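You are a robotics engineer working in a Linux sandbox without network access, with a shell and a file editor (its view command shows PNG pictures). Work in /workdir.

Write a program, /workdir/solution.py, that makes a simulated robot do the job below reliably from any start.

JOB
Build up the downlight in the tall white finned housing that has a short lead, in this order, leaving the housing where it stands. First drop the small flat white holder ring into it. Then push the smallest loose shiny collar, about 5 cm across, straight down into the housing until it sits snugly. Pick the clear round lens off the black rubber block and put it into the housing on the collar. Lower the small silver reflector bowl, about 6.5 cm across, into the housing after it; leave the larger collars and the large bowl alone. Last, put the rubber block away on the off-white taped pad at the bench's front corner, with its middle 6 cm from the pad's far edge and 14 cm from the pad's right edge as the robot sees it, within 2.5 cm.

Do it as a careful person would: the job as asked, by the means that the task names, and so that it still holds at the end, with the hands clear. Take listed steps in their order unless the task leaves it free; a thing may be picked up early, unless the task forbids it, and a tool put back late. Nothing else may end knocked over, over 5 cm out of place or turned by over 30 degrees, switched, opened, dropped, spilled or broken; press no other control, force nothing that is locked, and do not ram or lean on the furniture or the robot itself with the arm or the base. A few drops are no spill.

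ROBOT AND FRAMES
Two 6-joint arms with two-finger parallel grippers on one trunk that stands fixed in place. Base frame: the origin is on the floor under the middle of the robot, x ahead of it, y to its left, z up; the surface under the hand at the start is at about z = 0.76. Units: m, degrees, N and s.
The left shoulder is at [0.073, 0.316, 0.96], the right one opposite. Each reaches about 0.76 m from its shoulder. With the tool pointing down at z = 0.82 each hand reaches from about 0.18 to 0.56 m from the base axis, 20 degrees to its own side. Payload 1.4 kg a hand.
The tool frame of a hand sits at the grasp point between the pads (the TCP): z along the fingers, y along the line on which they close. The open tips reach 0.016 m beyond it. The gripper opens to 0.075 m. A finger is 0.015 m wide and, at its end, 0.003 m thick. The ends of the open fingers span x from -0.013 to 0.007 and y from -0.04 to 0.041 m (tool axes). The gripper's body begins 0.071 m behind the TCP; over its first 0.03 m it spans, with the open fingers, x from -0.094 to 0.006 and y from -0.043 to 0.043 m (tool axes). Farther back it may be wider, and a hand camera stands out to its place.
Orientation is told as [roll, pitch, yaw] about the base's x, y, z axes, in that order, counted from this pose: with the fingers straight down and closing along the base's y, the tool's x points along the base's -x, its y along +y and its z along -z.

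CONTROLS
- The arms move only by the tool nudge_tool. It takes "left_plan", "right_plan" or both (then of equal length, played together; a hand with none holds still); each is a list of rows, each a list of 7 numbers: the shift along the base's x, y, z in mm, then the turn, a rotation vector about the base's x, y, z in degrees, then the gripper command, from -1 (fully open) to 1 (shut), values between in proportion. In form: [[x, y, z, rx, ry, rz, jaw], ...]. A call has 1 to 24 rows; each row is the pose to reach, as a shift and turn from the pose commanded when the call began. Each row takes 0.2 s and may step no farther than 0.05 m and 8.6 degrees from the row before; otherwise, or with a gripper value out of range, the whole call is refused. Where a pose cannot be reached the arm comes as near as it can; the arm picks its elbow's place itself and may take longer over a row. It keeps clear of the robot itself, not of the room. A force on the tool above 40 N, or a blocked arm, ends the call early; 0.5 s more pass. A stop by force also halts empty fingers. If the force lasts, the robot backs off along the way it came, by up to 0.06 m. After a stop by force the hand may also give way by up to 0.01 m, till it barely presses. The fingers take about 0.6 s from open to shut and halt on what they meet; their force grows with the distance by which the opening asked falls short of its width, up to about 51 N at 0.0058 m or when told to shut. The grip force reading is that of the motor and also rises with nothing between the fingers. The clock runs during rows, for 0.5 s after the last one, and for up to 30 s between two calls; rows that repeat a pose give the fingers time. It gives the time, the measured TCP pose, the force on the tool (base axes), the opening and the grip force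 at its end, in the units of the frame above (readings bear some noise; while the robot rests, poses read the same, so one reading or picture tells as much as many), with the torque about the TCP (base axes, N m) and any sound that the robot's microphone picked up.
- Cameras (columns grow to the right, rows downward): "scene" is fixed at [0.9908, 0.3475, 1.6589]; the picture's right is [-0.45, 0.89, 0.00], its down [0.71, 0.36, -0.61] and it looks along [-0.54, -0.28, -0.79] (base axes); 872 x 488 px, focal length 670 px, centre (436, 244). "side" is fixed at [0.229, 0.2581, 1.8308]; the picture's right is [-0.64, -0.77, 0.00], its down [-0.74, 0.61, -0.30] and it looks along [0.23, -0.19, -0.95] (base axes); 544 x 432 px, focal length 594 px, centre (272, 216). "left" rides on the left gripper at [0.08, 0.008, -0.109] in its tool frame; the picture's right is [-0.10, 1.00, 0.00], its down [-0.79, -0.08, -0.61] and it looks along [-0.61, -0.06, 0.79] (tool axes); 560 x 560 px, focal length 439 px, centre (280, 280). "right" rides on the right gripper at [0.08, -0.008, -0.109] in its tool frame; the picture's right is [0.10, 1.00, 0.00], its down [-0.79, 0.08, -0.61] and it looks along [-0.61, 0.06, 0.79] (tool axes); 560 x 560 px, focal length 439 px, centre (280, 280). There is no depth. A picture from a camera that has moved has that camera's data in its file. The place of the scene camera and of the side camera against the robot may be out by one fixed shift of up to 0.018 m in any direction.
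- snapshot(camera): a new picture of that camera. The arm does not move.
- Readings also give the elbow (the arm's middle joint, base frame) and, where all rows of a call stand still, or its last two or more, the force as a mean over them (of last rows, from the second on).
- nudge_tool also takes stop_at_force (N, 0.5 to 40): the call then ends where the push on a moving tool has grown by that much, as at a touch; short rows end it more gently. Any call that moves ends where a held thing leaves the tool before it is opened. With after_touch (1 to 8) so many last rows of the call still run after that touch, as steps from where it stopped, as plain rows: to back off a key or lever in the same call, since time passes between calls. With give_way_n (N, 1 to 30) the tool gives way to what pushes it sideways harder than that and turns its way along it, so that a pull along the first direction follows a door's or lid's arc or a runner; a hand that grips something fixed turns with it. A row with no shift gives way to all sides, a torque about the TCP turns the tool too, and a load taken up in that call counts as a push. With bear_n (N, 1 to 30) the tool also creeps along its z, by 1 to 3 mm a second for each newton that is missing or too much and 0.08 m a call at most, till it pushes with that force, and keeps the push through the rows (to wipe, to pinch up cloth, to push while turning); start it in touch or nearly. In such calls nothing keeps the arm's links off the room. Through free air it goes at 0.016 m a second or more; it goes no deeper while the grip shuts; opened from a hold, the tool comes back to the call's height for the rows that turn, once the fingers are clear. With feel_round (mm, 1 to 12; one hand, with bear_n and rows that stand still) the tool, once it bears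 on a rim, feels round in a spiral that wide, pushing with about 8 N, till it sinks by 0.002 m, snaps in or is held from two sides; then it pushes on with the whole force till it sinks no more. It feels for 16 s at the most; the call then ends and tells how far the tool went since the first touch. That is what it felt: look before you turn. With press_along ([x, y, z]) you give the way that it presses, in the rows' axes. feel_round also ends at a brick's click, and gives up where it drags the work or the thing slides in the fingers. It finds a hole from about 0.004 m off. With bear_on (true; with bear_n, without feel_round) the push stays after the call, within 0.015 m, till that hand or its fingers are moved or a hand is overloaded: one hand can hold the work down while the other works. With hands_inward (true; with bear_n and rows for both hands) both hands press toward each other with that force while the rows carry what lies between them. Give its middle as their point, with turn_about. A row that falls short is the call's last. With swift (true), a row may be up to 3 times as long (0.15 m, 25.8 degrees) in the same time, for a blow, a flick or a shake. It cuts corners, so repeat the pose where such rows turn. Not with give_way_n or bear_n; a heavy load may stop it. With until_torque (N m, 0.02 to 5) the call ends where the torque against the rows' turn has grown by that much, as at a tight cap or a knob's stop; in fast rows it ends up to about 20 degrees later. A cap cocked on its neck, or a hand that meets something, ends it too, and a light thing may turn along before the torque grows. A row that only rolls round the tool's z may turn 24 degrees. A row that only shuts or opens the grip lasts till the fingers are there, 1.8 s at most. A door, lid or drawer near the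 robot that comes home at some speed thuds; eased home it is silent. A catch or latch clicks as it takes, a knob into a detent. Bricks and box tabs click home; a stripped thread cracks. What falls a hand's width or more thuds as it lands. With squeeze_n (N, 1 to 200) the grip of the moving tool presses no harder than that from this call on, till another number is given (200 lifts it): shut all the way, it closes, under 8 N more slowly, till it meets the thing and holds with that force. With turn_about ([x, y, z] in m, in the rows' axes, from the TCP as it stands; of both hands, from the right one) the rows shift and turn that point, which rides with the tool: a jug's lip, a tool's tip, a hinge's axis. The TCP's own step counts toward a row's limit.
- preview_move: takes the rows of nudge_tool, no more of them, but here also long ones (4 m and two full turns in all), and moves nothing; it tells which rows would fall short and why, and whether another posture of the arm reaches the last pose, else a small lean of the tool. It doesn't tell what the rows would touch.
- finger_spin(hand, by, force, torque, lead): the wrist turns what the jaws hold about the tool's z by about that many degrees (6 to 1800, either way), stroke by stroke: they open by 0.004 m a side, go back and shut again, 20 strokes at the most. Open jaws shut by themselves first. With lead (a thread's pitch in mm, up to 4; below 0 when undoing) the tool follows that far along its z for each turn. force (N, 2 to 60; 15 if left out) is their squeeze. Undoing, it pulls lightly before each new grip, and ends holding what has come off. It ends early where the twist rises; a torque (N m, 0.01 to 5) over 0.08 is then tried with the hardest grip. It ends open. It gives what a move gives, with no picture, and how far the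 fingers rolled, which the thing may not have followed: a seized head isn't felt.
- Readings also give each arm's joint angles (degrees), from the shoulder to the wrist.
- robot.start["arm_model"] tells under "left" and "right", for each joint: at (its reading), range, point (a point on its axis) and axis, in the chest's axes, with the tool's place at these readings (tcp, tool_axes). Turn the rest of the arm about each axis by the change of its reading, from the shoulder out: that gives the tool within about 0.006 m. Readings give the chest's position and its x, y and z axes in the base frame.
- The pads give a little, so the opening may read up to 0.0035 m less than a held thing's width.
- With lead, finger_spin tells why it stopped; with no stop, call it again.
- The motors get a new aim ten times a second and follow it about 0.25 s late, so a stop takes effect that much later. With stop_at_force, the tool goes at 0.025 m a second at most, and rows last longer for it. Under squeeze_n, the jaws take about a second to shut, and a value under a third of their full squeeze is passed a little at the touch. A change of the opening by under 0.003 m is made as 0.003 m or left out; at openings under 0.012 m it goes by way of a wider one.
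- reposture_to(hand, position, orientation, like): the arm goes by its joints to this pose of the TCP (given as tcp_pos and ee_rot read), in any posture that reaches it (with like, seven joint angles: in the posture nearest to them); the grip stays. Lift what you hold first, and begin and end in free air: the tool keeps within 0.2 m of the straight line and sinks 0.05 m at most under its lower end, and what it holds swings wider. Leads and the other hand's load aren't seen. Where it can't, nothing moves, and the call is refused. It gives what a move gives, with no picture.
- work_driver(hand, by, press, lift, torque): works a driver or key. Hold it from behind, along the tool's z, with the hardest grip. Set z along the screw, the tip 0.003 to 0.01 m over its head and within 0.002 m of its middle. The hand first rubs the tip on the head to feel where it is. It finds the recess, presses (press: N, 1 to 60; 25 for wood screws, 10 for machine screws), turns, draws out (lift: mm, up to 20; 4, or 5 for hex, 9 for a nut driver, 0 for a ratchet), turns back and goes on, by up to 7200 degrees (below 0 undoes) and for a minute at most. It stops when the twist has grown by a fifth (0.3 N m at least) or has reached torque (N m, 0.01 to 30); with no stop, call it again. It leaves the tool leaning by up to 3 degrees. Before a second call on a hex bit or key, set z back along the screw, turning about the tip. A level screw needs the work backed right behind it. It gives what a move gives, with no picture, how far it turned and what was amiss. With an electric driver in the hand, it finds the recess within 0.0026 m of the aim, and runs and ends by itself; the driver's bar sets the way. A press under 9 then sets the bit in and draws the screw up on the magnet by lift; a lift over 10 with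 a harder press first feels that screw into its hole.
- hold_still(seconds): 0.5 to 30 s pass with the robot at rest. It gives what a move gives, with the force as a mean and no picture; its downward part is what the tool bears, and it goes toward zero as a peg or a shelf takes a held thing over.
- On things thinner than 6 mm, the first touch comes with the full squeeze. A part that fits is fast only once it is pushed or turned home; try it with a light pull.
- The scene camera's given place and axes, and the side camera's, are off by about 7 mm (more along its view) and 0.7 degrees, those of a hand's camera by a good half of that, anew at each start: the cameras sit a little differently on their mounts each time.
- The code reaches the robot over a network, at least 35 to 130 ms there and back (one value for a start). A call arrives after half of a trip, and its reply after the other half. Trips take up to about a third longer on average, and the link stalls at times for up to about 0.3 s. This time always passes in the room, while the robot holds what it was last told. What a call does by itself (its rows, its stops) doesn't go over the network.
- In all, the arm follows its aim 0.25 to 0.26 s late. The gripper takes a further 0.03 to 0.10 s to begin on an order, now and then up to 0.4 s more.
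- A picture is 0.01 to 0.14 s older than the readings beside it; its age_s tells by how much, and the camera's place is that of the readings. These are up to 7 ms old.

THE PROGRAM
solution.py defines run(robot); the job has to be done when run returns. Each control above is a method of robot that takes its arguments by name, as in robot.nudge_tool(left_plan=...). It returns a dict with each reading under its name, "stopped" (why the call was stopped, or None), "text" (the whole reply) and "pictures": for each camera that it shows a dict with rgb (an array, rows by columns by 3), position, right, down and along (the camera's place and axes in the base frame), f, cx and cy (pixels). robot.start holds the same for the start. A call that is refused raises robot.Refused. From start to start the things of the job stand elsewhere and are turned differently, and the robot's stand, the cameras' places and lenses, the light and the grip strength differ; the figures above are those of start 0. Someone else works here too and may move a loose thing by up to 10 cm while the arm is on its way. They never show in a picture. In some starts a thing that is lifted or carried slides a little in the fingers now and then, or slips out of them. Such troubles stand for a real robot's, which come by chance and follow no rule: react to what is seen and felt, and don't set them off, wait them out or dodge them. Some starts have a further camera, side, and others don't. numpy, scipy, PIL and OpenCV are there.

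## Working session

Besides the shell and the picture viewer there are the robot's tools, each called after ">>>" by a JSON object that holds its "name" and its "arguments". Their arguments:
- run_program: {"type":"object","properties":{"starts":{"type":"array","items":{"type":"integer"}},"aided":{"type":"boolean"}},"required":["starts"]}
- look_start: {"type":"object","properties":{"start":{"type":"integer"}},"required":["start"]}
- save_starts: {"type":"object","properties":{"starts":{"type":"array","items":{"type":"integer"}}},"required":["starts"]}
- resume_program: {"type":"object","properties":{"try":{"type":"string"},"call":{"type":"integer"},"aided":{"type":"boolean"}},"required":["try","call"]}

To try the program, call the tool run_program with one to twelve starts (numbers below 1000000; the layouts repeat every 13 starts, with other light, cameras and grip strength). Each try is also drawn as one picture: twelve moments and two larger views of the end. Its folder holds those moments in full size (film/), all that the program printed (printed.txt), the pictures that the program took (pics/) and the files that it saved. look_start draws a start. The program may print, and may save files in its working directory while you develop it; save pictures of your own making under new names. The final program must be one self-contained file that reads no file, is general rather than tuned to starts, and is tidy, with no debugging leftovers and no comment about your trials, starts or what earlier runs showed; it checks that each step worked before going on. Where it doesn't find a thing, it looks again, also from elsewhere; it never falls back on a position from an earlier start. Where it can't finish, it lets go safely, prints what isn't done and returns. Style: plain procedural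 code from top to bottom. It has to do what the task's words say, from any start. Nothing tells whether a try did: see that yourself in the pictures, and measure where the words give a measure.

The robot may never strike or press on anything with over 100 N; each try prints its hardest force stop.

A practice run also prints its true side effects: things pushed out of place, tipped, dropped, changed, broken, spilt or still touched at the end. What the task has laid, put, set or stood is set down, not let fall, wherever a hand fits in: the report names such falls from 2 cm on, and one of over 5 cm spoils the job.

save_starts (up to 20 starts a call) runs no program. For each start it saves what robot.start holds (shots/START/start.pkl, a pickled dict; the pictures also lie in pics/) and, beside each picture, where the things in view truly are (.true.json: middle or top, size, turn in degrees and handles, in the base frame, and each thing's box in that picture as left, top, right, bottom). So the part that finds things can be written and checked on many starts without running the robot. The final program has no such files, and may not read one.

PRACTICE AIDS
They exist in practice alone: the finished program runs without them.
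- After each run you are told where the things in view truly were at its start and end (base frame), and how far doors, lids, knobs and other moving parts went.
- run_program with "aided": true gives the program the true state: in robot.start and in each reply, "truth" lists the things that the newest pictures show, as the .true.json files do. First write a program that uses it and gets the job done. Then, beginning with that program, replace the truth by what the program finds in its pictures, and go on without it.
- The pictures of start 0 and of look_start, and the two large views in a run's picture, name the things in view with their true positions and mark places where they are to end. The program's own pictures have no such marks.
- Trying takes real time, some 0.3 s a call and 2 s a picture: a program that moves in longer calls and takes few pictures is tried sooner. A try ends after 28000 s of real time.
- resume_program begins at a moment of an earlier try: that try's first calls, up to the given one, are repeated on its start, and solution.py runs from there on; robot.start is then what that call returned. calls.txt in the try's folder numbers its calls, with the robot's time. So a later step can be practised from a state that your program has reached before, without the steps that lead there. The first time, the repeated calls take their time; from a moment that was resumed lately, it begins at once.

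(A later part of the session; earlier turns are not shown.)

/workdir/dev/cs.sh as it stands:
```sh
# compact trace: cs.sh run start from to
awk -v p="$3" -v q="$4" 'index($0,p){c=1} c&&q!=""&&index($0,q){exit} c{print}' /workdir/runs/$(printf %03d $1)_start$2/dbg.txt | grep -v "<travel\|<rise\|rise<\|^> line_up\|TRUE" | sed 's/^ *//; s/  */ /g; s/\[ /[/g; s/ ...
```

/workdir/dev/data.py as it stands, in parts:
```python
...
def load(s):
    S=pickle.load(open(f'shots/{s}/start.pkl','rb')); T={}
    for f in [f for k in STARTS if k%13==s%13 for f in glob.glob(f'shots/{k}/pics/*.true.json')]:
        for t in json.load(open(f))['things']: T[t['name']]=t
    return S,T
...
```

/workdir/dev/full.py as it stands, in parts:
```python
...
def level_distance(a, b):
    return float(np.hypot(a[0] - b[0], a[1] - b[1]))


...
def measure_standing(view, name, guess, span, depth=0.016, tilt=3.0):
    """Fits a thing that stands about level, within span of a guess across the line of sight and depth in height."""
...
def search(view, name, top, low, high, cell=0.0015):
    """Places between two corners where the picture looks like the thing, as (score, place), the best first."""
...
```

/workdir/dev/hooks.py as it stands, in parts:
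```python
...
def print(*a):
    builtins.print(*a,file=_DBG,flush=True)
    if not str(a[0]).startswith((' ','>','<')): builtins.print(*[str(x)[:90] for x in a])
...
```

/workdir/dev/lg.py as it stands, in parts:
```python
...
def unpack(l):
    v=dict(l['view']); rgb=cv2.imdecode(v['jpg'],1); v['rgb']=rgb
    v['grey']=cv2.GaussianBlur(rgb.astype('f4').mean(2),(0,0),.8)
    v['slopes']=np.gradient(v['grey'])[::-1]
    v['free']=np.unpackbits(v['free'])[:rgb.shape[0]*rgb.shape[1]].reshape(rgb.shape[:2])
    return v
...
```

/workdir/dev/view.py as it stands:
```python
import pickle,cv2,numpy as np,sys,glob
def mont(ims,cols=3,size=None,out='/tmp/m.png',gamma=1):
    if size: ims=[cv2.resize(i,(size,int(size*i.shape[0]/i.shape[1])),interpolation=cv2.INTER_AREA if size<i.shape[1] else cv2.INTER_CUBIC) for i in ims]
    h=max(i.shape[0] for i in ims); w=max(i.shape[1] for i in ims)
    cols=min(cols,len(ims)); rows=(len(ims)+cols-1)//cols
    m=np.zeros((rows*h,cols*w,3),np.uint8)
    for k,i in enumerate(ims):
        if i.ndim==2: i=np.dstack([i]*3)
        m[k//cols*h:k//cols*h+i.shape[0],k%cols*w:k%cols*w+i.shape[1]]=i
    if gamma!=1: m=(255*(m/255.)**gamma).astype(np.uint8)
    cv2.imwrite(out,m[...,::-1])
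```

```bash
cd /workdir && sed -n 365,440p runs/053_start102/dbg.txt | grep -v "block_and_goal block" | cut -c1-170;  sed -n 520,575p runs/053_start102/dbg.txt | grep -v "block_and_goal block" | cut -c1-170; cat dev/x15.py dev/xr.py
```

```text
   [99] confirm block [521.4 135.4 791.1] d [46.9 13.9  7.1] tilt [ 0. -0.] yaw 84 q 0.32 err [106.4 327.4   5.1]
      . 276 move<travel tip [513.5 180.5 992.2] F [10.2 -2.4  3.8] gap 60.0/0  H [543 145 794] t0 blo-H [-128 -337] bot 762 t0
      . 280 travel<look_at tip [394.9 284.2 973. ] F [5.6 0.1 2.4] gap 60.0/0  H [543 145 794] t0 blo-H [-128 -337] bot 762 t0
      . 281 travel<look_at tip [274.4 386.7 953.1] F [ 1.2 -1.8 -0.2] gap 60.0/0  H [543 145 794] t0 blo-H [-128 -337] bot 762 t0
      . 282 move<travel tip [158.3 492.8 936.6] F [2.2 1.9 1.1] gap 60.0/0  H [543 145 794] t0 blo-H [-128 -337] bot 762 t0
   [100] confirm block [169.7 505.3 784.8] d [ -1.8 -10.7   0.8] tilt [-0.1  0. ] yaw -90 q 0.32 err [-245.3  697.3   -1.2]
      . 284 travel<look_at tip [268.4 448.  933.5] F [-3.7 -1.5 -1.9] gap 60.0/0  H [543 145 794] t0 blo-H [-128 -337] bot 762 t0
      . 285 travel<look_at tip [378.8 404.1 932.3] F [-4.7 -0.8 -2.4] gap 60.0/0  H [543 145 794] t0 blo-H [-128 -337] bot 762 t0
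      . 286 move<travel tip [484.3 358.9 926.4] F [-11.7  -1.6  -3.1] gap 60.0/0  H [543 145 794] t0 blo-H [-128 -337] bot 762 t0
   [101] confirm block [556.6 173.8 757.7] d [ 21.1 -20.7 -26.3] tilt [-0. -0.] yaw -47 q 0.34 err [141.6 365.8 -28.3]
   [102] confirm block [549.  398.1 779.5] d [19.  33.6 -4.5] tilt [-0.  0.] yaw -91 q 0.06 err [134.  590.1  -6.5]
      . 288 travel<look_at tip [471.6 245.8 952.3] F [ 4.5 -0.4  1.6] gap 60.0/0  H [543 145 794] t0 blo-H [-128 -337] bot 762 t0
      . 289 travel<look_at tip [453.  138.9 965.7] F [ 8.7 -4.1  3.7] gap 60.0/0  H [543 145 794] t0 blo-H [-128 -337] bot 762 t0
      . 290 move<travel tip [441.8  30.1 986.9] F [-8.1  5.1 -5. ] gap 60.0/0  H [543 145 794] t0 blo-H [-128 -337] bot 762 t0
      . 294 travel<look_at tip [432.2 122.9 955.2] F [-2.6  0.9 -2.4] gap 60.0/0  H [543 145 794] t0 blo-H [-128 -337] bot 762 t0
      . 295 move<travel tip [424.6 212.7 933.8] F [3.8 0.1 1.2] gap 60.0/0  H [543 145 794] t0 blo-H [-128 -337] bot 762 t0
   [103] confirm block [522.5 160.4 772.2] d [ 12.5  -7.1 -11.8] tilt [ 0.1 -0.1] yaw -38 q 0.31 err [107.5 352.4 -13.8]
   [104] confirm block [446.  186.5 776.5] d [ -9.  -19.   -7.5] tilt [ 0. -0.] yaw -83 q 0.18 err [ 31.  378.5  -9.5]
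      . 297 travel<look_at tip [294.9 155.1 935.5] F [ 5.  -3.1  1.4] gap 60.0/0  H [543 145 794] t0 blo-H [-128 -337] bot 762 t0
      . 298 move<travel tip [164.8  99.9 934.2] F [ 2.2 -3.5  0.5] gap 60.0/0  H [543 145 794] t0 blo-H [-128 -337] bot 762 t0
   [105] confirm block [160.3 -61.4 786.5] d [-1.7 -0.9  2.5] tilt [-0.1  0.2] yaw -78 q 0.57 err [-254.7  130.6    0.5]
   [106] confirm block [168.7 128.8 800.2] d [-8.3  4.8 16.2] tilt [-0.  0.] yaw -91 q 0.33 err [-246.3  320.8   14.2]
   [107] confirm block [181.7  29.6 794.7] d [  2.7 -43.9  10.7] tilt [-0.1 -0. ] yaw 88 q 0.31 err [-233.3  221.6    8.7]
      . 300 travel<look_at tip [260.9 114.6 970.6] F [-4.3  3.3 -4.3] gap 60.0/0  H [543 145 794] t0 blo-H [-128 -337] bot 762 t0
      . 301 move<travel tip [ 356.   128.6 1007.7] F [-5.5  3.2 -3.3] gap 60.0/0  H [543 145 794] t0 blo-H [-128 -337] bot 762 t0
      . 305 travel<look_at tip [362.2 236.1 971.1] F [ 5.3 -0.2  1. ] gap 60.0/0  H [543 145 794] t0 blo-H [-128 -337] bot 762 t0
      . 306 move<travel tip [368.1 341.6 933.8] F [2.8 0.2 1.1] gap 60.0/0  H [543 145 794] t0 blo-H [-128 -337] bot 762 t0
   [108] confirm block [524.4 162.6 769. ] d [ 20.4 -13.9 -15. ] tilt [-0.   0.1] yaw 56 q 0.32 err [109.4 354.6 -17. ]
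   [109] confirm block [351.6 364.5 795.9] d [-44.9  19.5  11.9] tilt [-0. -0.] yaw -38 q 0.06 err [-63.4 556.5   9.9]
      . 308 travel<look_at tip [317.5 443.2 933.1] F [5.9 3.3 1.1] gap 60.0/0  H [543 145 794] t0 blo-H [-128 -337] bot 762 t0
      . 309 move<travel tip [270.6 546.2 934.1] F [-5.7 -6.8 -3.7] gap 60.0/0  H [543 145 794] t0 blo-H [-128 -337] bot 762 t0
   [110] confirm block [174.7 626.3 802. ] d [  8.2 -12.2  18. ] tilt [0.1 0.4] yaw 88 q 0.52 err [-240.3  818.3   16. ]
   [111] confirm block [389.4 750.6 767.1] d [ -3.6  14.6 -16.9] tilt [-0.1  0.2] yaw 27 q 0.29 err [-25.6 942.6 -18.9]
   [112] confirm block [290.8 603.3 771.3] d [  0.8  34.8 -12.7] tilt [ 0. -0.] yaw -87 q 0.27 err [-124.2  795.3  -14.7]
      . 311 travel<look_at tip [332.6 436.1 968.2] F [4.4 2.7 0.8] gap 60.0/0  H [543 145 794] t0 blo-H [-128 -337] bot 762 t0
      . 312 move<travel tip [ 408.8  329.3 1006.9] F [ 1.  -1.4 -0.7] gap 60.0/0  H [543 145 794] t0 blo-H [-128 -337] bot 762 t0
      . 316 travel<look_at tip [327.3 251.  983.5] F [2.3 0.3 1.2] gap 60.0/0  H [543 145 794] t0 blo-H [-128 -337] bot 762 t0
      . 317 travel<look_at tip [245.2 174.3 958.3] F [ 4.7 -2.1  3. ] gap 60.0/0  H [543 145 794] t0 blo-H [-128 -337] bot 762 t0
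      . 318 move<travel tip [164.1  96.6 933.5] F [ 1.  -1.   2.3] gap 60.0/0  H [543 145 794] t0 blo-H [-128 -337] bot 762 t0
   [113] confirm block [167.9 -79.9 773.3] d [  7.4 -14.9 -10.7] tilt [-0. -0.] yaw 88 q 0.54 err [-247.1  112.1  -12.7]
   [114] confirm block [167.5 128.5 801.1] d [-8.   6.  17.1] tilt [-0. -0.] yaw -91 q 0.33 err [-247.5  320.5   15.1]
   [115] confirm block [173.9  30.3 759.4] d [ -3.6 -40.2 -24.6] tilt [0.1 0. ] yaw -91 q 0.33 err [-241.1  222.3  -26.6]
      . 320 travel<look_at tip [284.7 111.  930.2] F [-4.9  3.2 -1.7] gap 60.0/0  H [543 145 794] t0 blo-H [-128 -337] bot 762 t0
      . 321 travel<look_at tip [403.7 127.1 926.4] F [-7.   3.1 -1.5] gap 60.0/0  H [543 145 794] t0 blo-H [-128 -337] bot 762 t0
      . 322 move<travel tip [519.  145.  917.3] F [-11.    3.8  -4. ] gap 60.0/0  H [543 145 794] t0 blo-H [-128 -337] bot 762 t0
   [116] confirm block [624.6 104.  790. ] d [-18.9   1.    6. ] tilt [ 0. -0.] yaw -87 q 0.22 err [209.6 296.    4. ]
   [117] confirm block [610.6 123.5 770.9] d [ 26.6   0.5 -13.1] tilt [-0.1  0.2] yaw -54 q 0.32 err [195.6 315.5 -15.1]
      . 324 travel<look_at tip [465.8 281.7 949.5] F [6.2 0.9 2.4] gap 60.0/0  H [543 145 794] t0 blo-H [-128 -337] bot 762 t0
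      . 325 travel<look_at tip [412.  417.2 972.2] F [5.5 2.3 1.1] gap 60.0/0  H [543 145 794] t0 blo-H [-128 -337] bot 762 t0
      . 326 move<travel tip [ 357.2  551.7 1001.2] F [-1.8 -1.1 -1.8] gap 60.0/0  H [543 145 794] t0 blo-H [-128 -337] bot 762 t0
      . 330 travel<look_at tip [308.5 437.5 983.7] F [4.3 3.  2.1] gap 60.0/0  H [543 145 794] t0 blo-H [-128 -337] bot 762 t0
      . 331 travel<look_at tip [258.9 325.1 967.2] F [4.3 1.  3. ] gap 60.0/0  H [543 145 794] t0 blo-H [-128 -337] bot 762 t0
      . 332 travel<look_at tip [212.9 211.2 950.2] F [1.5 1.5 0.2] gap 60.0/0  H [543 145 794] t0 blo-H [-128 -337] bot 762 t0
      . 333 move<travel tip [166.   96.6 934.6] F [-0.1  4.3 -1.9] gap 60.0/0  H [543 145 794] t0 blo-H [-128 -337] bot 762 t0
   [118] confirm block [169.8 -90.5 777.7] d [  7.8 -27.   -6.3] tilt [ 0.  -0.1] yaw -91 q 0.64 err [-245.2  101.5   -8.3]
> take ['block', 31] t=289.9 call=334
      . 335 gap>60.0 tip [165.8  96.6 934.2] F [-0.2  3.5 -1.3] gap 60.0/0  H [543 145 794] t0 blo-H [-128 -337] bot 762 t0
      . 336 travel<take tip [168.2   3.3 904.2] F [ 0.6 -0.7  2.4] gap 60.0/0  H [543 145 794] t0 blo-H [-128 -337] bot 762 t0
      . 337 move<travel tip [171.  -83.4 873.7] F [-0.3  2.5  2.8] gap 59.7/0  H [543 145 794] t0 blo-H [-128 -337] bot 762 t0
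  STOPPED reposture_to stopped (left hand): the arm was blocked (hand on the robot's body); the commanded pose is now the measured one 
      . 338 move<travel tip [171.3 -83.3 874.2] F [ 0.2 -0.2  0.6] gap 59.7/0  H [543 145 794] t0 blo-H [-128 -337] bot 762 t0
< raised take RuntimeError("stopped (left hand): the arm was blocked (hand on the robot's body); the commanded pose is now the measured one")
block: stopped (left hand): the arm was blocked (hand on the robot's body); the commanded pose is now the measured one
> let_go [] t=294.1 call=338
      . 340 gap>75.0 tip [171.6 -83.6 875.1] F [0.6 0.8 1. ] gap 74.7/0  H [543 145 794] t0 blo-H [-128 -337] bot 762 t0
      . 341 move<rise tip [171.4 -83.4 905.2] F [-0.9  3.4 -3.3] gap 74.7/0  H [543 145 794] t0 blo-H [-128 -337] bot 762 t0
      . 342 put_block_away<g tip [ 202.8  385.4 1068.9] F [ 0.3  2.6 -0.9] gap 74.7/0  H [543 145 794] t0 blo-H [-128 -337] bot 762 t0
  block/goal [array([ 413., -206.,  784.]), array([ 401.1, -210.2,  762. ])]
      . 418 travel<look_at tip [366.4 103.1 920.1] F [-7.4  4.8 -2.1] gap 74.7/0  H [543 145 794] t0 blo-H [-128 -337] bot 762 t0
      . 419 travel<look_at tip [364.8 -19.8 914.6] F [-6.9  5.2 -2.3] gap 74.7/0  H [543 145 794] t0 blo-H [-128 -337] bot 762 t0
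      . 420 move<travel tip [ 364.3 -139.2  908.1] F [-7.2  9.7 -2.9] gap 74.7/0  H [543 145 794] t0 blo-H [-128 -337] bot 762 t0
   [160] confirm block [ 400.  -211.5  807.1] d [ 1.   9.5 23.1] tilt [-0.  -0.4] yaw -56 q 0.62 err [-15.  -19.5  21.1]
> take ['block', 33] t=362.2 call=421
      . 422 gap>60.0 tip [ 364.  -138.6  905.5] F [ 1.8 -3.1  1.6] gap 60.0/0  H [543 145 794] t0 blo-H [-128 -337] bot 762 t0
      . 423 move<travel tip [ 399.6 -208.   866.4] F [ 1.  -1.5  0. ] gap 60.0/0  H [543 145 794] t0 blo-H [-128 -337] bot 762 t0
      . 424 move<travel tip [ 398.1 -208.6  841.2] F [  7.8 -10.5  -0.4] gap 60.0/0  H [543 145 794] t0 blo-H [-128 -337] bot 762 t0
   [161] confirm block [ 403.8 -219.7  809.6] d [ 4.6 -8.3  2.9] tilt [-1.   0.3] yaw -56 q 0.98 err [-11.2 -27.7  23.6]
      . 426 move<take tip [ 403.7 -217.   822.4] F [-8.4 11.1  0.2] gap 60.0/0  H [543 145 794] t0 blo-H [-128 -337] bot 762 t0
   [162] confirm block [ 404.9 -216.5  805.1] d [ 0.9  2.5 -4.3] tilt [-0.4 -0.1] yaw -56 q 0.98 err [-10.1 -24.5  19.1]
      . 428 move<take tip [ 404.5 -218.2  790.5] F [-2.3  3.5  1.8] gap 60.0/0  H [543 145 794] t0 blo-H [-128 -337] bot 762 t0
      . 429 gap>0.0 tip [ 403.9 -216.1  783.6] F [ 0.2 -0.3  1.3] gap 28.5/10  H [543 145 794] t0 blo-H [-128 -337] bot 762 t0
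      . 430 move<take tip [ 402.8 -212.3  799.2] F [ 4.4 -7.6 -2.7] gap 28.5/9  H [543 145 794] t0 blo-H [-130 -334] bot 776 t0
   [163] see_load block [ 403.9 -212.   822.7] d [0.2 0.3 2. ] tilt [-0.6 -0.8] yaw -55 q 0.81 err [ -9.1 -23.   22.7]
> set_down [] t=374.6 call=431
      . 432 move<rise tip [ 404.1 -212.3  881.4] F [-3.7  6.7 -2.4] gap 28.5/9  H [543 145 794] t0 blo-H [-129 -336] bot 858 t1
      . 433 move<travel tip [ 393.5 -220.6  876. ] F [-5.6  9.5 -1.7] gap 28.5/9  H [543 145 794] t0 blo-H [-137 -342] bot 853 t1
      . 434 move<travel tip [ 390.4 -218.9  818.6] F [ 3.9 -6.7  0.4] gap 28.5/9  H [543 145 794] t0 blo-H [-140 -340] bot 796 t0
   [164] see_load block [ 391.  -219.5  840.9] d [-0.6 -0.7 -1.2] tilt [-0.5 -0.9] yaw -56 q 0.83 err [-12.  -25.5  21.9]
      . 436 move<set_down tip [ 391.1 -218.8  797.7] F [0.3 0.4 1.4] gap 28.5/9  H [543 145 794] t0 blo-H [-140 -340] bot 776 t0
      . 437 trim<settle tip [ 392.3 -219.8  800.2] F [  7.1 -11.3  -1.8] gap 28.5/9  H [543 145 794] t0 blo-H [-139 -340] bot 776 t1
> touch_down [np.float64(0.7548068247623255)] t=379.2 call=437
      . 438 trim<touch_down tip [ 393.1 -218.7  795.4] F [-1.4  2.5  0.6] gap 28.5/10  H [543 145 794] t0 blo-H [-138 -340] bot 773 t1
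      . 439 trim<touch_down tip [ 392.3 -218.1  791.9] F [-1.8  2.3  0.9] gap 28.5/10  H [543 145 794] t0 blo-H [-139 -339] bot 770 t0
      . 440 trim<touch_down tip [ 393.4 -217.9  789.7] F [ 1.5 -4.   1. ] gap 28.5/9  H [543 145 794] t0 blo-H [-139 -339] bot 767 t0
      . 441 trim<touch_down tip [ 392.5 -218.1  786.2] F [-1.9  1.9  1.6] gap 28.5/9  H [543 145 794] t0 blo-H [-139 -339] bot 765 t0
      . 442 trim<touch_down tip [ 392.1 -217.3  783.5] F [-2.   2.2  1. ] gap 28.5/9  H [543 145 794] t0 blo-H [-139 -339] bot 762 t0
      . 443 trim<touch_down tip [ 392.2 -217.2  783.4] F [-3.1  3.3  0.9] gap 28.5/9  H [543 145 794] t0 blo-H [-139 -339] bot 762 t0
      . 444 trim<touch_down tip [ 392.1 -217.3  783. ] F [-6.3  8.6  3. ] gap 28.5/10  H [543 145 794] t0 blo-H [-139 -339] bot 762 t0
      . 445 touch_down<g tip [ 391.3 -218.2  784.1] F [-3.   4.  -0.1] gap 28.5/10  H [543 145 794] t0 blo-H [-139 -339] bot 762 t0
<  tip [ 391.3 -218.2  784.1] gap 28.5 F [-3.   4.  -0.1] None
  release block top [ 391.9 -218.8  806.4] off [ 0.5 -0.6 22.3]
  TRUE [('block', [0.404, -0.194, 0.774], 0, [0.762, 0.786]), ('housing', [0.543, 0.145, 0.794], 0, [0.76, 0.828])]
      . 446 gap>60.0 tip [ 395.8 -215.2  784.7] F [ 0.8 -0.3  0.1] gap 59.5/0  H [543 145 794] t0 blo-H [-139 -339] bot 762 t0
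  TRUE [('block', [0.404, -0.194, 0.774], 0, [0.762, 0.786]), ('housing', [0.543, 0.145, 0.794], 0, [0.76, 0.828])]
      . 447 move<rise tip [ 395.2 -218.   883.5] F [ 3.7 -5.9  0. ] gap 59.5/0  H [543 145 794] t0 blo-H [-139 -339] bot 762 t0
      . 448 move<rise tip [ 395.4 -218.3  905.9] F [ 10.  -12.1   2.4] gap 59.5/0  H [543 145 794] t0 blo-H [-139 -339] bot 762 t0
      . 449 put_block_away<g tip [ 197.6  383.5 1072.7] F [-0.1  1.7  1.9] gap 59.5/0  H [543 145 794] t0 blo-H [-139 -339] bot 762 t0
  block/goal [array([ 401.6, -208.7,  784. ]), array([ 403.4, -211.2,  762. ])]
done
calls 451 pics 155 real 498 s cpu 47

def _run(robot):
    left,site=_resumed(robot,HOUSING); P=builtins.print
    right=new_arm(robot,'right'); right['inward']=1
    site.update(right=right,hands={n:['left','right'] if n=='block' else ['left'] for n in THINGS},loose=['housing'],shifts={'scene':np.zeros(3)},aside=np.zeros(3))
    set_gap(left,0.075); h=locate(left,site,'housing'); register(site,h['top'])
    global pad_goal, block_and_goal
    pg=pad_goal
    def blind(view):
        g=pg(view); P('goal','hand' if 'tcp' in view else 'fixed',None if g is None else g*1e3)
        if 'tcp' in view: cv2.imwrite('padview.png',view['grey'])
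        return g if 'tcp' in view else None
    pad_goal=blind
    P(put_block_away(site))

_AM={'left': {'at': [-38.9, 4.63, 0.0, 90.97, 84.01, 90.65, -38.81], 'range': [[-148.0, 173.0], [-88.0, 118.0], [0.0, 0.0], [2.0, 175.0], [-88.0, 88.0], [2.0, 178.0], [-118.0, 118.0]], 'point': [[0.06, 0.3, -0.0409], [0.0756, 0.3125, 0.0], [0.0756, 0.3125, 0.0], [0.0922, 0.3259, 0.2631], [0.2865, 0.4827, 0.2989], [0.3176, 0.5079, 0.2252], [0.2868, 0.4835, 0.1896]], 'axis': [[0.0, 0.0, -1.0], [-0.628, 0.7782, 0.0], [0.0, 0.0, 0.0], [-0.628, 0.7782, 0.0], [-0.628, 0.7782, 0.0], [0.7782, 0.628, 0.0068], [0.0018, -0.0131, 0.9999]], 'slides': [False, False, False, False, False, False, False], 'tcp': [0.2426, 0.4852, 0.0587], 'tool_axes': [[-1.0, -0.0017, 0.0018], [-0.0017, 0.9999, 0.0131], [-0.0018, 0.0131, -0.9999]]}, 'right': {'at': [39.89, 8.59, 0.0, 86.34, 84.86, 89.7, 39.71], 'range': [[-148.0, 173.0], [-88.0, 118.0], [0.0, 0.0], [2.0, 175.0], [-88.0, 88.0], [2.0, 178.0], [-118.0, 118.0]], 'point': [[0.06, -0.3, -0.0409], [0.0753, -0.2872, 0.0], [0.0753, -0.2872, 0.0], [0.1056, -0.2619, 0.261], [0.2968, -0.102, 0.2997], [0.3274, -0.0765, 0.2259], [0.2971, -0.1016, 0.1905]], 'axis': [[0.0, 0.0, 1.0], [-0.6413, 0.7673, 0.0], [0.0, 0.0, 0.0], [-0.6413, 0.7673, 0.0], [-0.6413, 0.7673, 0.0], [-0.7673, -0.6413, -0.0037], [-0.0006, 0.0064, -1.0]], 'slides': [False, False, False, False, False, False, False], 'tcp': [0.253, -0.1009, 0.0595], 'tool_axes': [[-1.0, -0.0031, 0.0005], [-0.0031, 1.0, 0.0064], [-0.0006, 0.0064, -1.0]]}}

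def _resumed(robot,housing):
    st=robot.r.start; st.setdefault('arm_model',_AM); st['pictures']=robot.snapshot(camera='left')['pictures']|robot.snapshot(camera='right')['pictures']
    arm=new_arm(robot,'left'); arm['inward']=-1
    return arm,dict(robot=robot, left=arm, places={'housing':np.array(housing)}, loose=[], shifts={}, asides={})
```

```bash
cd /workdir && awk '/> put_block_away/{c=1} c{print NR": "$0}' runs/053_start102/dbg.txt | head -85 | grep -v "block_and_goal block\|touch_down\|<travel\|travel<" | cut -c1-150; grep -h "confirm block" runs/05[0-3]_*/dbg.txt | awk '{for(i=1;i<=NF;i++) if($i=="q") q=$(i+1); print q, $0}' | python3 -c "
import sys,re
T=[];F=[]
for l in sys.stdin:
    q=float(l.split()[0]); m=re.search(r'err \[(.*)\]',l)
    if not m: continue
    e=[float(x) for x in m.group(1).split()]
    (T if abs(e[0])<45 and abs(e[1])<45 else F).append(q)
print(sorted(T)); print(sorted(F)[-15:])"
```

```text
286: > put_block_away [] t=193.0 call=217
287:       . 218 put_block_away<g tip [ 202.6  382.9 1074.2] F [0.3 1.6 1. ] gap 28.0/0  H [543 145 794] t0 ref-H [0 0] bot 795 t1
296:   block/goal [array([334.4, 129.6, 784. ]), array([ 403.3, -211.2,  762. ])]
297: > locate ['block'] t=194.9 call=220
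300:    [78] confirm block [333.5 116.9 784.8] d [ 5.  -5.6  0.8] tilt [-0.8  0.6] yaw -2 q 0.98 err [ -6.5 -23.1   0.8]
301: > take ['block', 31] t=198.8 call=225
302:       . 226 gap>60.0 tip [309.6 143.7 934.5] F [-3.1  1.8 -1.7] gap 60.0/0  H [543 145 794] t0 ref-H [0 0] bot 795 t1
305:    [79] confirm block [332.2 119.7 798.5] d [-3.1  0.6 13.8] tilt [-2.   2.9] yaw -1 q 0.98 err [ -7.8 -20.3  14.5]
306:       . 230 move<take tip [330.9 122.6 807.5] F [ 0.  -0.2  0.2] gap 60.0/0  H [543 145 794] t0 ref-H [0 0] bot 795 t1
307:       . 231 trim<settle tip [332.9 121.2 809.4] F [ 0.7 -1.5 -2.8] gap 60.0/0  H [543 145 794] t0 ref-H [0 0] bot 795 t1
308:    [80] confirm block [335.8 122.9 799.1] d [1.6 1.9 0.4] tilt [ 0.  -0.3] yaw -1 q 0.98 err [ -4.2 -17.1  15.1]
309:       . 233 move<take tip [336.6 122.1 785.5] F [-1.   0.9  2.8] gap 60.0/0  H [543 145 794] t0 ref-H [0 0] bot 795 t1
310:       . 234 gap>0.0 tip [337.  123.2 785.1] F [-0.9  0.3  1.1] gap 28.0/13  H [543 145 794] t0 ref-H [0 0] bot 795 t1
311:       . 235 move<take tip [335.6 123.8 803.8] F [ 0.5  0.7 -2.8] gap 28.0/14  H [543 145 794] t0 blo-H [-204   -3] bot 777 t0
312:    [81] see_load block [333.8 124.5 815.8] d [-0.5  1.1 -1.9] tilt [ 0.5 -0.4] yaw -1 q 0.78 err [ -5.2 -17.5  14.8]
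313: > set_down [] t=211.3 call=236
314:       . 237 move<rise tip [334.7 124.7 875.2] F [-1.3  1.1 -3.9] gap 28.5/1  H [543 145 794] t0 blo-H [-205   -3] bot 845 t2
321:    [82] see_load block [ 404.3 -218.2  839.9] d [-0.5  1.  -1.9] tilt [-3.2 -2.8] yaw -55 q 0.71 err [-11.7 -25.2  23.9]
322:       . 245 move<set_down tip [ 403.6 -218.4  800.6] F [ 7.1 -7.9  0.1] gap 28.0/13  H [543 145 794] t0 blo-H [-129 -335] bot 765 t1
323:       . 246 trim<settle tip [ 404.8 -220.5  804.1] F [  9.  -12.1  -1.4] gap 28.0/13  H [543 145 794] t0 blo-H [-128 -337] bot 767 t2
329: <  tip [ 405.9 -220.9  797.7] gap 28.0 F [ 1.4 -3.2  0.3] None
330:   release block top [ 404.9 -217.9  807.9] off [-1.   3.  10.1]
331:   TRUE [('block', [0.415, -0.193, 0.774], 1, [0.762, 0.787]), ('housing', [0.543, 0.145, 0.794], 0, [0.76, 0.828])]
332:       . 251 gap>60.0 tip [ 406.  -220.8  797.5] F [ 0.7 -0.5  0.6] gap 60.0/0  H [543 145 794] t0 blo-H [-128 -337] bot 762 t0
333:   TRUE [('block', [0.415, -0.192, 0.774], 0, [0.762, 0.786]), ('housing', [0.543, 0.145, 0.794], 0, [0.76, 0.828])]
334:       . 252 move<rise tip [ 407.6 -222.2  881.6] F [ 3.2 -5.4 -0.7] gap 60.0/0  H [543 145 794] t0 blo-H [-128 -337] bot 762 t0
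335:       . 253 move<rise tip [ 407.6 -222.9  905.1] F [ 4.2 -7.6  0.4] gap 60.0/0  H [543 145 794] t0 blo-H [-128 -337] bot 762 t0
336:       . 254 put_block_away<g tip [ 196.2  384.  1072.2] F [0.3 1.6 3.6] gap 60.0/0  H [543 145 794] t0 blo-H [-128 -337] bot 762 t0
345:   block/goal [array([ 413.1, -206. ,  784. ]), array([ 401.1, -210.2,  762. ])]
346: > locate ['block'] t=228.3 call=256
349:    [91] confirm block [167.5 503.2 790.6] d [ -2.5 -18.8   6.6] tilt [-0.1  0. ] yaw -91 q 0.33 err [-247.5  695.2    4.6]
351:    [92] confirm block [162.9 642.3 769.8] d [  0.9  11.3 -14.2] tilt [0.  0.6] yaw -3 q 0.48 err [-252.1  834.3  -16.2]
352:    [93] confirm block [391.6 752.4 767.1] d [ 15.1  28.4 -16.9] tilt [-0.1  0.1] yaw 25 q 0.33 err [-23.4 944.4 -18.9]
353:    [94] confirm block [292.9 605.6 770.4] d [ 16.4  49.1 -13.6] tilt [ 0. -0.] yaw -88 q 0.18 err [-122.1  797.6  -15.6]
359:    [95] confirm block [162.8 -47.  803.4] d [ 5.3 18.  19.4] tilt [0.  0.2] yaw -91 q 0.56 err [-252.2  145.    17.4]
360:    [96] confirm block [181.  124.9 732.1] d [  5.5   2.4 -51.9] tilt [-0.  -1.2] yaw -92 q 0.58 err [-234.   316.9  -53.9]
361:    [97] confirm block [173.5  32.5 761.2] d [ -4.  -38.  -22.8] tilt [ 0.1 -0.3] yaw -91 q 0.36 err [-241.5  224.5  -24.8]
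364:    [98] confirm block [537.5 134.  767.9] d [ 20.   -2.  -16.1] tilt [ 0.  -0.1] yaw 84 q 0.38 err [122.5 326.  -18.1]
365:    [99] confirm block [521.4 135.4 791.1] d [46.9 13.9  7.1] tilt [ 0. -0.] yaw 84 q 0.32 err [106.4 327.4   5.1]
370:    [100] confirm block [169.7 505.3 784.8] d [ -1.8 -10.7   0.8] tilt [-0.1  0. ] yaw -90 q 0.32 err [-245.3  697.3   -1.2]
[0.62, 0.91, 0.92, 0.93, 0.93, 0.93, 0.94, 0.94, 0.94, 0.94, 0.94, 0.94, 0.96, 0.96, 0.96, 0.96, 0.96, 0.96, 0.96, 0.96, 0.96, 0.97, 0.97, 0.97, 0.97, 0.97, 0.97, 0.97, 0.97, 0.97, 0.97, 0.97, 0.97, 0.97, 0.97, 0.97, 0.97, 0.97, 0.97, 0.97, 0.97, 0.97, 0.98, 0.98, 0.98, 0.98, 0.98, 0.98, 0.98, 0.98, 0.98, 0.98, 0.98, 0.98, 0.98, 0.98, 0.98, 0.98, 0.98, 0.98, 0.98, 0.98, 0.98, 0.98, 0.98, 0.98, 0.98, 0.98, 0.98, 0.98, 0.98, 0.98, 0.99, 0.99, 0.99, 0.99, 0.99, 0.99, 0.99, 0.99, 0.99, 0.99, 1.0]
[0.46, 0.48, 0.5, 0.52, 0.52, 0.53, 0.54, 0.54, 0.56, 0.57, 0.57, 0.58, 0.6, 0.63, 0.64]
```

```bash
cd /workdir && ls shots | tr '\n' ' '; python3 - <<'E'
import json,glob,collections,numpy as np
D=collections.defaultdict(list)
for f in glob.glob('shots/*/pics/*scene.true.json')+glob.glob('shots/*/*scene.true.json'):
    j=json.load(open(f)); j=j if isinstance(j,list) else j.get('things',j)
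    for t in j:
        if 'centre' in t: D[t['name']].append(t['centre'][:2])
for k,v in D.items():
    v=np.array(v); print(k,len(v),v.min(0),v.max(0))
E
cat dev/t22.py; cat dev/x14.py; cat dev/lg.py
```

```text
0 1 10 11 12 13 14 15 16 17 18 19 2 20 21 22 23 24 25 26 27 28 29 3 30 31 32 33 34 35 36 37 38 39 4 5 6 7 8 9 holder ring 40 [0.437 0.127] [0.62  0.435]
downlight housing 40 [0.467 0.011] [0.655 0.204]
reflector collar 40 [ 0.36 -0.06] [0.46 0.14]
lens 38 [0.34 0.04] [0.44 0.24]
reflector 40 [0.38 0.14] [0.48 0.34]
rubber block 40 [0.34 0.04] [0.44 0.24]
right driver bit 40 [ 0.324 -0.405] [ 0.425 -0.205]
tape roll 16 [ 0.449 -0.368] [ 0.549 -0.268]
right torque collar 40 [ 0.325 -0.405] [ 0.425 -0.205]
right start lever 38 [ 0.338 -0.426] [ 0.438 -0.226]
LED test bulb 16 [ 0.367 -0.501] [ 0.467 -0.401]
electric screwdriver 40 [ 0.326 -0.405] [ 0.426 -0.205]
rail light plug 15 [ 0.504 -0.511] [ 0.604 -0.411]
tissue paper 64 [ 0.264 -0.315] [0.364 0.406]
large reflector collar 16 [0.368 0.483] [0.562 0.702]
lead connector 8 [ 0.382 -0.036] [0.502 0.12 ]
small downlight housing 15 [ 0.491 -0.269] [ 0.541 -0.119]
test lamp switch 3 [ 0.61  -0.469] [ 0.61  -0.469]
downlight lead 5 [0.418 0.063] [0.616 0.104]
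right direction switch 2 [ 0.354 -0.418] [ 0.404 -0.218]
screw 3 [ 0.575 -0.137] [ 0.587 -0.019]
import glob,pickle,numpy as np,sys,collections
NM=dict(housing='downlight housing',ring='holder ring',collar='reflector collar',lens='lens',reflector='reflector')
D=collections.defaultdict(list)
for f in sorted(glob.glob('runs/0*_start*/log.pkl')):
    if int(f[5:8])<35: continue
    L=pickle.load(open(f,'rb'))
    for i,l in enumerate(L):
        if l['tag'].startswith('look_inside') and l['name']!='housing' and l['truth']:
            T=l['truth']; h=T.get(NM['housing'])
            if not h: continue
            ins=[n for n in ('ring','collar','lens','reflector') if NM[n] in T and np.hypot(*(np.array(T[NM[n]]['centre'])-h['centre'])[:2])<.03]
            top=ins[-1] if ins else 'empty'
            if top!='empty' and T[NM[top]]['tilt']>20: top+='-turned'
            D[l['name'],top].append((round(l['found']['quality'],2),f[6:8]+'.'+f.split('start')[1].split('/')[0]+':%d'%i))
for k,v in sorted(D.items()):
    v.sort(); print(k,len(v),'low',[(float(a),b) for a,b in v[:3]],'high',[(float(a),b) for a,b in v[-3:]])

def _run(robot):
    arm,site=_resumed(robot,HOUSING); P=builtins.print
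    site.update(hands={n:['left'] for n in THINGS},loose=['housing','reflector'],shifts={'scene':np.zeros(3)},aside=np.zeros(3))
    set_gap(arm,0.075); locate(arm,site,'housing')
    found=locate(arm,site,'reflector')
    take(arm,site,'reflector',found,max(least_tilt(arm,site['places']['housing']),least_tilt(arm,found['top'])))
    outward = turn([0, 0, bearing(arm, site["places"]["housing"])])[:, 0]
    for k in range(N):
        c=_R['calls']
        line_up(arm,site,.0025*outward,.0015,DIP); c1=_R['calls']
        ok=sink_close(arm,site,.0025*outward); T=_R['T']
        P(k,ok,c1-c,[(T[NM[n]]['centre'],T[NM[n]]['tilt']) for n in ('housing','reflector','lens') if NM[n] in T])
        if k<N-1: move(arm,tip_pose(arm)[0]*FLAT+(site['places']['housing'][2]+.03)*UP,tip_pose(arm)[1])
    release(arm,.02); rise(arm)
import sys; sys.path.insert(0,'/workdir/dev')
from view import *
import full
from full import *
np.set_printoptions(precision=2,suppress=True,linewidth=200)
_C={}
def logs(run):
    if run not in _C: _C[run]=pickle.load(open(glob.glob('/workdir/runs/%03d_start%s'%(int(str(run).split('.')[0]),(str(run)+'.*').split('.')[1]))[0]+'/log.pkl','rb'))
    return _C[run]
def unpack(l):
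    v=dict(l['view']); rgb=cv2.imdecode(v['jpg'],1); v['rgb']=rgb
    v['grey']=cv2.GaussianBlur(rgb.astype('f4').mean(2),(0,0),.8)
    v['slopes']=np.gradient(v['grey'])[::-1]
    v['free']=np.unpackbits(v['free'])[:rgb.shape[0]*rgb.shape[1]].reshape(rgb.shape[:2])
    return v
def draw(l,half=110,K=1.8,found=None,dots=True,gamma=.8,mask=False,v=None):
    v=v or unpack(l); f=found or l['found']; name=l['name']
    im=(255*(v['rgb']/255.)**gamma).astype('u1')
    if mask: im[v['free']==0,2]=160
    c=project(v,f['top']); 
    if half is None: c=np.array(im.shape[1::-1])/2; half=max(im.shape)/2
    M=np.array([[K,0,K*(half-c[0])],[0,K,K*(half-c[1])]]); n=int(2*half*K)
    im=cv2.warpAffine(im,M,(n,n),flags=cv2.INTER_CUBIC)
    if dots:
        o=outlines_of(v,name)[0](np.r_[f['top'],f['tilt'][:2],f['yaw']])
        for u in project(v,o[0][o[4]][::2])@M[:,:2].T+M[:,2]: cv2.circle(im,(int(round(u[0])),int(round(u[1]))),1,(255,0,0),-1)
    cv2.putText(im,'%s q%.2f'%(l.get('lab',l['tag']),f['quality']),(4,14),0,.45,(255,255,0),1)
    return im
if __name__=='__main__':
    kw=eval(sys.argv[2]) if len(sys.argv)>2 else {}
    cols=kw.pop('cols',3); ims=[]
    for part in sys.argv[1].split():
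        r,idx=part.split(':'); L=logs(r)
        for i in eval('['+idx+']'):
            L[i]['lab']=f"{r}:{i} "+L[i]['tag'][-22:]; ims.append(draw(L[i],**kw))
    mont(ims,cols=cols)
```

```bash
cd /workdir && cat > dev/t23.py <<'E'
import sys; sys.path.insert(0,'/workdir/dev')
from lg import *
import os
R=[]
for d in sorted(glob.glob('runs/05[0-3]_start*')):
    if not os.path.exists(d+'/log.pkl'): continue
    L=pickle.load(open(d+'/log.pkl','rb')); seen=set()
    for l in L:
        if l['tag'].startswith('block_and_goal') and l['view']['id'] not in seen and l['truth'] and 'rubber block' in l['truth']:
            seen.add(l['view']['id']); v=unpack(l); t=np.array(l['truth']['rubber block']['centre'])
            hits=search(v,'block',.784,np.array([.2,-.42]),np.array([.8,.7]))
            k=[i for i,(s,p) in enumerate(hits) if level_distance(p,t)<.04]
            q=[round(float(measure_standing(v,'block',p,.008,0.,.01)['quality']),2) for s,p in hits[:5]] if not k or k[0]>0 else ''
            print(d[5:],v['grey'].shape[1],'pad' if t[1]<-.1 else 'bench',k,[round(s,2) for s,_ in hits[:5]],q)
E
python3 dev/t23.py > /tmp/o.txt; grep -c '\[0\]' /tmp/o.txt; grep -v '\[0\]' /tmp/o.txt; grep ' pad ' /tmp/o.txt | awk '{print $5}' | tr -d '[,' | sort | tr '\n' ' '
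```

```text
86
050_start30 872 pad [3] [0.87, 0.85, 0.83, 0.8, 0.8] [0.4, 0.37, 0.41, 0.79, 0.37]
050_start30 544 pad [1] [1.06, 0.98, 0.88, 0.73, 0.67] [0.36, 0.96, 0.3, 0.42, 0.27]
050_start31 872 bench [1] [1.06, 1.02, 0.8, 0.6, 0.59] [0.38, 0.97, 0.39, 0.57, 0.34]
050_start31 872 pad [1] [1.06, 0.84, 0.79, 0.6, 0.56] [0.38, 0.81, 0.39, 0.56, 0.31]
051_start38 872 bench [1] [1.09, 1.08, 0.88, 0.83, 0.65] [0.39, 0.97, 0.31, 0.47, 0.33]
051_start38 872 pad [1] [1.08, 0.95, 0.88, 0.85, 0.65] [0.4, 0.96, 0.3, 0.46, 0.33]
051_start40 544 pad [1] [0.89, 0.89, 0.7, 0.69, 0.66] [0.38, 0.92, 0.34, 0.27, 0.3]
051_start41 544 pad [2] [1.02, 0.98, 0.97, 0.76, 0.71] [0.69, 0.31, 0.88, 0.32, 0.57]
051_start45 872 pad [1] [0.95, 0.89, 0.71, 0.71, 0.61] [0.5, 0.76, 0.26, 0.39, 0.39]
051_start46 872 bench [1] [0.99, 0.88, 0.79, 0.76, 0.7] [0.27, 0.72, 0.41, 0.36, 0.32]
051_start52 872 bench [2] [0.99, 0.91, 0.83, 0.82, 0.81] [0.31, 0.42, 0.99, 0.39, 0.32]
052_start52 560 bench [] [0.67, 0.65, 0.65, 0.64, 0.56] [0.42, 0.36, 0.29, 0.36, 0.28]
053_start102 872 pad [1] [0.82, 0.78, 0.72, 0.72, 0.69] [0.36, 0.63, 0.31, 0.27, 0.23]
053_start102 544 pad [2] [0.85, 0.85, 0.81, 0.74, 0.73] [0.36, 0.39, 0.97, 0.33, 0.44]
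053_start102 872 pad [1] [0.82, 0.78, 0.74, 0.71, 0.69] [0.34, 0.63, 0.27, 0.3, 0.24]
053_start102 544 pad [2] [0.87, 0.87, 0.81, 0.73, 0.71] [0.39, 0.34, 0.97, 0.43, 0.32]
053_start102 872 pad [1] [0.83, 0.77, 0.74, 0.72, 0.68] [0.37, 0.61, 0.27, 0.34, 0.23]
053_start102 544 pad [2] [0.86, 0.85, 0.82, 0.75, 0.72] [0.47, 0.33, 0.97, 0.46, 0.3]
053_start103 544 pad [1] [0.96, 0.95, 0.8, 0.64, 0.61] [0.3, 0.87, 0.5, 0.33, 0.26]
053_start104 872 bench [1] [0.98, 0.97, 0.97, 0.83, 0.75] [0.37, 0.96, 0.37, 0.48, 0.42]
053_start108 872 pad [2] [0.89, 0.83, 0.82, 0.8, 0.76] [0.29, 0.28, 0.81, 0.32, 0.61]
053_start108 544 pad [1] [0.97, 0.94, 0.81, 0.78, 0.75] [0.2, 0.96, 0.39, 0.52, 0.4]
053_start109 872 pad [1] [0.95, 0.92, 0.84, 0.78, 0.78] [0.39, 0.96, 0.36, 0.38, 0.4]
053_start110 872 pad [1] [0.88, 0.85, 0.8, 0.8, 0.79] [0.37, 0.88, 0.31, 0.34, 0.37]
0.82 0.82 0.83 0.84 0.85 0.85 0.86 0.86 0.87 0.87 0.87 0.88 0.88 0.88 0.88 0.88 0.89 0.89 0.91 0.92 0.92 0.93 0.93 0.93 0.94 0.94 0.94 0.95 0.95 0.95 0.96 0.96 0.96 0.96 0.97 0.98 0.98 0.98 0.99 0.99 1.0 1.01 1.01 1.01 1.02 1.02 1.03 1.04 1.06 1.06 1.07 1.08 1.12 
```

```bash
cd /workdir && python3 dev/lg.py "53.102:160,161,163" "dict(half=130,K=1.6,cols=3,dots=True,mask=True)"
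```

```text
(no output)
```

View /tmp/m.png

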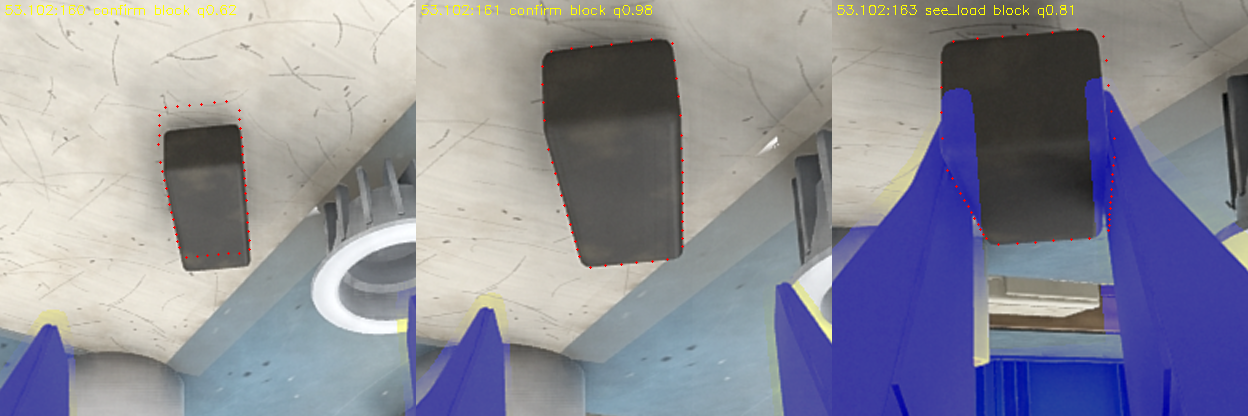

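```bash
cd /workdir && W=150 sh dev/cs.sh 53 109 "> put_in ['reflector']" "> put_block_away" | head -90
```

```text
> put_in ['reflector'] t=163.3 call=167
. 169 travel<line_up tip [485.6 237.1 874.4] 31.5/0 ref-H [-112 107] bot 851 t6
. 170 travel<line_up tip [541.5 183.9 874. ] 31.7/0 ref-H [-56 54] bot 848 t10
[52] see_load reflector [595.2 134.2 876.3] d [0. 0. 0.] tilt [-4.9 -11. ] q 0.50
[53] rim [598.1 130.1 831.6] d [1.7 -2. 1.1] tilt [-0.3 -0.4] q 0.75
. 174 trim<line_up tip [596.4 130.8 857.5] 31.7/0 ref-H [-1 0] bot 829 t12
[54] see_load reflector [594.9 131.4 867.5] d [0. 0. 0.] tilt [-5.2 -9.8] q 0.63
[55] rim [597.5 130.7 831.8] d [-0.1 0.3 0.3] tilt [-0. 0.1] q 0.68
> sink_close [] t=169.5 call=175
. 176 trim<sink_close tip [596.8 132.5 847.8] 31.7/0 ref-H [0 1] bot 821 t12
. 177 trim<sink_close tip [596.6 132.5 847.9] 31.7/0 ref-H [0 1] bot 821 t12
. 178 trim<sink_close tip [598.3 132. 846.8] 31.7/0 ref-H [1 1] bot 821 t12
. 179 trim<sink_close tip [600.2 131.6 847.3] 31.7/0 ref-H [3 1] bot 821 t12
[56] see_load reflector [597.6 130.4 880.5] d [0. 0. 0.] tilt [-5.1 -11.6] q 0.44
[57] rim [596.7 129.2 831.7] d [-0.9 -1.6 -0.1] tilt [0.1 -0.1] q 0.82
. 184 trim<line_up tip [595.2 130.8 858.4] 31.8/0 ref-H [-1 1] bot 831 t12
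[58] see_load reflector [593.7 131.3 868.4] d [0. 0. 0.] tilt [-4.9 -9.8] q 0.53
[59] rim [596.8 129.2 831.6] d [0.2 0.1 -0.1] tilt [-0.1 0.2] q 0.67
. 186 trim<line_up tip [595.6 130.6 856.5] 31.8/0 ref-H [-1 1] bot 829 t12
[60] see_load reflector [594. 131. 866.5] d [0. 0. 0.] tilt [-4.8 -9.8] q 0.45
[61] rim [597. 129.2 831.8] d [0.1 -0.1 0.1] tilt [0.1 -0. ] q 0.69
. 188 trim<line_up tip [598. 130.4 859.4] 31.8/0 ref-H [1 0] bot 830 t13
[62] see_load reflector [595.2 130.5 869.2] d [-1.1 -0.4 -0.2] tilt [-5.8 -11.6] q 0.69
[63] rim [596.1 129.5 832.7] d [-0.9 0.4 0.9] tilt [-0.6 -1.2] q 0.64
. 190 trim<line_up tip [597.2 130. 859.5] 31.8/0 ref-H [1 0] bot 830 t13
[64] see_load reflector [594.6 130. 869.4] d [0. 0. 0.] tilt [-5.2 -10.3] q 0.49
[65] rim [596.4 129.2 832.6] d [1.2 -0.7 -0. ] tilt [0.5 1.1] q 0.67
> sink_close [] t=180.5 call=191
. 192 trim<sink_close tip [599. 131.3 854.1] 32.5/0 ref-H [1 1] bot 826 t14
. 193 trim<sink_close tip [596.7 128.4 849.6] 32.5/0 ref-H [-1 -1] bot 822 t14
. 194 trim<sink_close tip [592.8 132.5 847.2] 32.5/0 ref-H [-5 3] bot 820 t13
. 195 trim<sink_close tip [594. 132.1 845.9] 32.5/0 ref-H [-4 2] bot 820 t13
. 196 trim<sink_close tip [597.5 132. 846.4] 32.5/0 ref-H [0 2] bot 820 t13
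[66] see_load reflector [598.3 129.2 882.4] d [0. 0. 0.] tilt [-6. -12.6] q 0.60
[67] rim [596.5 129.7 831.8] d [-0.6 0.9 -0.9] tilt [0. -0.] q 0.84
. 201 move<line_up tip [597.7 132.6 858.3] 32.6/0 ref-H [-1 0] bot 830 t15
[68] see_load reflector [593.7 133.5 868.3] d [-1.1 0.8 0.3] tilt [-4.8 -14.3] q 0.71
[69] rim [593.7 132.6 834. ] d [-2.8 2.9 2.3] tilt [-2. -1.2] q 0.63
. 203 trim<line_up tip [595.1 134.4 859.7] 32.6/0 ref-H [-3 1] bot 830 t15
[70] see_load reflector [591.4 134.9 869.9] d [0. 0. 0.] tilt [-2.7 -12.7] q 0.68
[71] rim [593.5 134. 834.5] d [0.7 -0. 0.5] tilt [0.6 0.1] q 0.53
. 205 trim<line_up tip [595.5 132.1 861. ] 32.6/0 ref-H [-2 0] bot 831 t15
[72] see_load reflector [591.7 132.8 871.2] d [0. 0. 0.] tilt [-3.7 -13.1] q 0.76
[73] rim [596.5 132.8 832.7] d [2.8 -0.7 -1.8] tilt [1.4 1.1] q 0.72
. 207 trim<line_up tip [600.4 131.5 863.9] 33.1/0 ref-H [2 -1] bot 833 t16
[74] see_load reflector [596.2 132.5 873.9] d [0. 0. 0.] tilt [-5.3 -15.4] q 0.76
[75] rim [597.6 132.4 832.8] d [0.3 0.7 -0.1] tilt [0.1 0.1] q 0.73
. 209 move<line_up tip [603.3 130.4 868.8] 33.3/0 ref-H [6 0] bot 842 t13
[76] see_load reflector [599.7 131.1 879. ] d [0. 0. 0.] tilt [-3.7 -12.3] q 0.44
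[77] rim [596.4 130.3 830.8] d [-1.3 -2. -2. ] tilt [-0.1 0.1] q 0.83
. 211 trim<line_up tip [599.6 129.5 859.7] 33.3/0 ref-H [2 -2] bot 833 t12
[78] see_load reflector [596.2 130.2 870. ] d [0. 0. 0.] tilt [-4.1 -10.9] q 0.65
[79] rim [595.7 131. 831.5] d [-0.7 0.5 0.7] tilt [-0.5 -1.1] q 0.65
. 213 trim<line_up tip [595.8 132.2 856.3] 33.3/0 ref-H [-1 1] bot 831 t11
[80] see_load reflector [592.8 132.8 866.7] d [0. 0. 0.] tilt [-2.8 -8.8] q 0.57
[81] rim [594.7 131.1 831.2] d [-0.2 -0.3 -0.3] tilt [0.1 -0.1] q 0.66
. 215 trim<line_up tip [597.2 129.9 857. ] 33.3/0 ref-H [0 0] bot 831 t11
[82] see_load reflector [594.1 130.5 867.4] d [0. 0. 0.] tilt [-3.2 -8.9] q 0.52
[83] rim [594.8 130.8 831.3] d [0.2 -0.2 0.1] tilt [-0.2 -0.2] q 0.62
> sink_close [] t=196.9 call=216
. 217 trim<sink_close tip [598.9 130.5 849.2] 33.3/0 ref-H [2 -1] bot 823 t11
. 218 trim<sink_close tip [591.3 133.3 844.6] 33.6/0 ref-H [-5 2] bot 817 t13
. 219 trim<sink_close tip [589.2 134. 828.6] 34.1/0 ref-H [-6 2] bot 799 t17
. 220 move<sink_close tip [592.6 131.9 825.7] 34.1/0 ref-H [-2 0] bot 800 t11
. 221 trim<sink_close tip [595.6 130.9 820.3] 34.1/0 ref-H [-2 0] bot 794 t10
> touch_down [np.float64(0.8075548646216615)] t=201.7 call=221
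. 222 trim<touch_down tip [595.5 130.8 811.9] 34.1/0 ref-H [-2 0] bot 786 t10
. 223 trim<touch_down tip [595.4 130.5 811.1] 34.1/0 ref-H [-2 0] bot 785 t10
. 224 trim<touch_down tip [595.7 131. 810.2] 34.2/0 ref-H [-2 0] bot 784 t10
. 225 touch_down<g tip [595.6 131.2 810.7] 34.2/0 ref-H [-2 0] bot 784 t10
< tip [595.6 131.2 810.7] gap 34.2 None
release reflector top [594.4 131.2 821.5] off [-1.2 -0. 10.8]
. 226 gap>20.0 tip [595.5 131.3 810.5] 20.2/0 ref-H [-3 0] bot 778 t14
> look_inside ['reflector'] t=208.1 call=227
[84] look_inside housing [596.4 131.5 835.2] d [1.7 0.6 3.9] tilt [-0.2 1.3] q 0.90
[85] look_inside reflector [591.5 130. 827.5] d [-4.7 -1.6 -0.7] tilt [-1.7 -0.2] q 0.37
< tip [630.7 141.1 920. ] gap 20.2 [-4.7 -1.6 -0. ]
```

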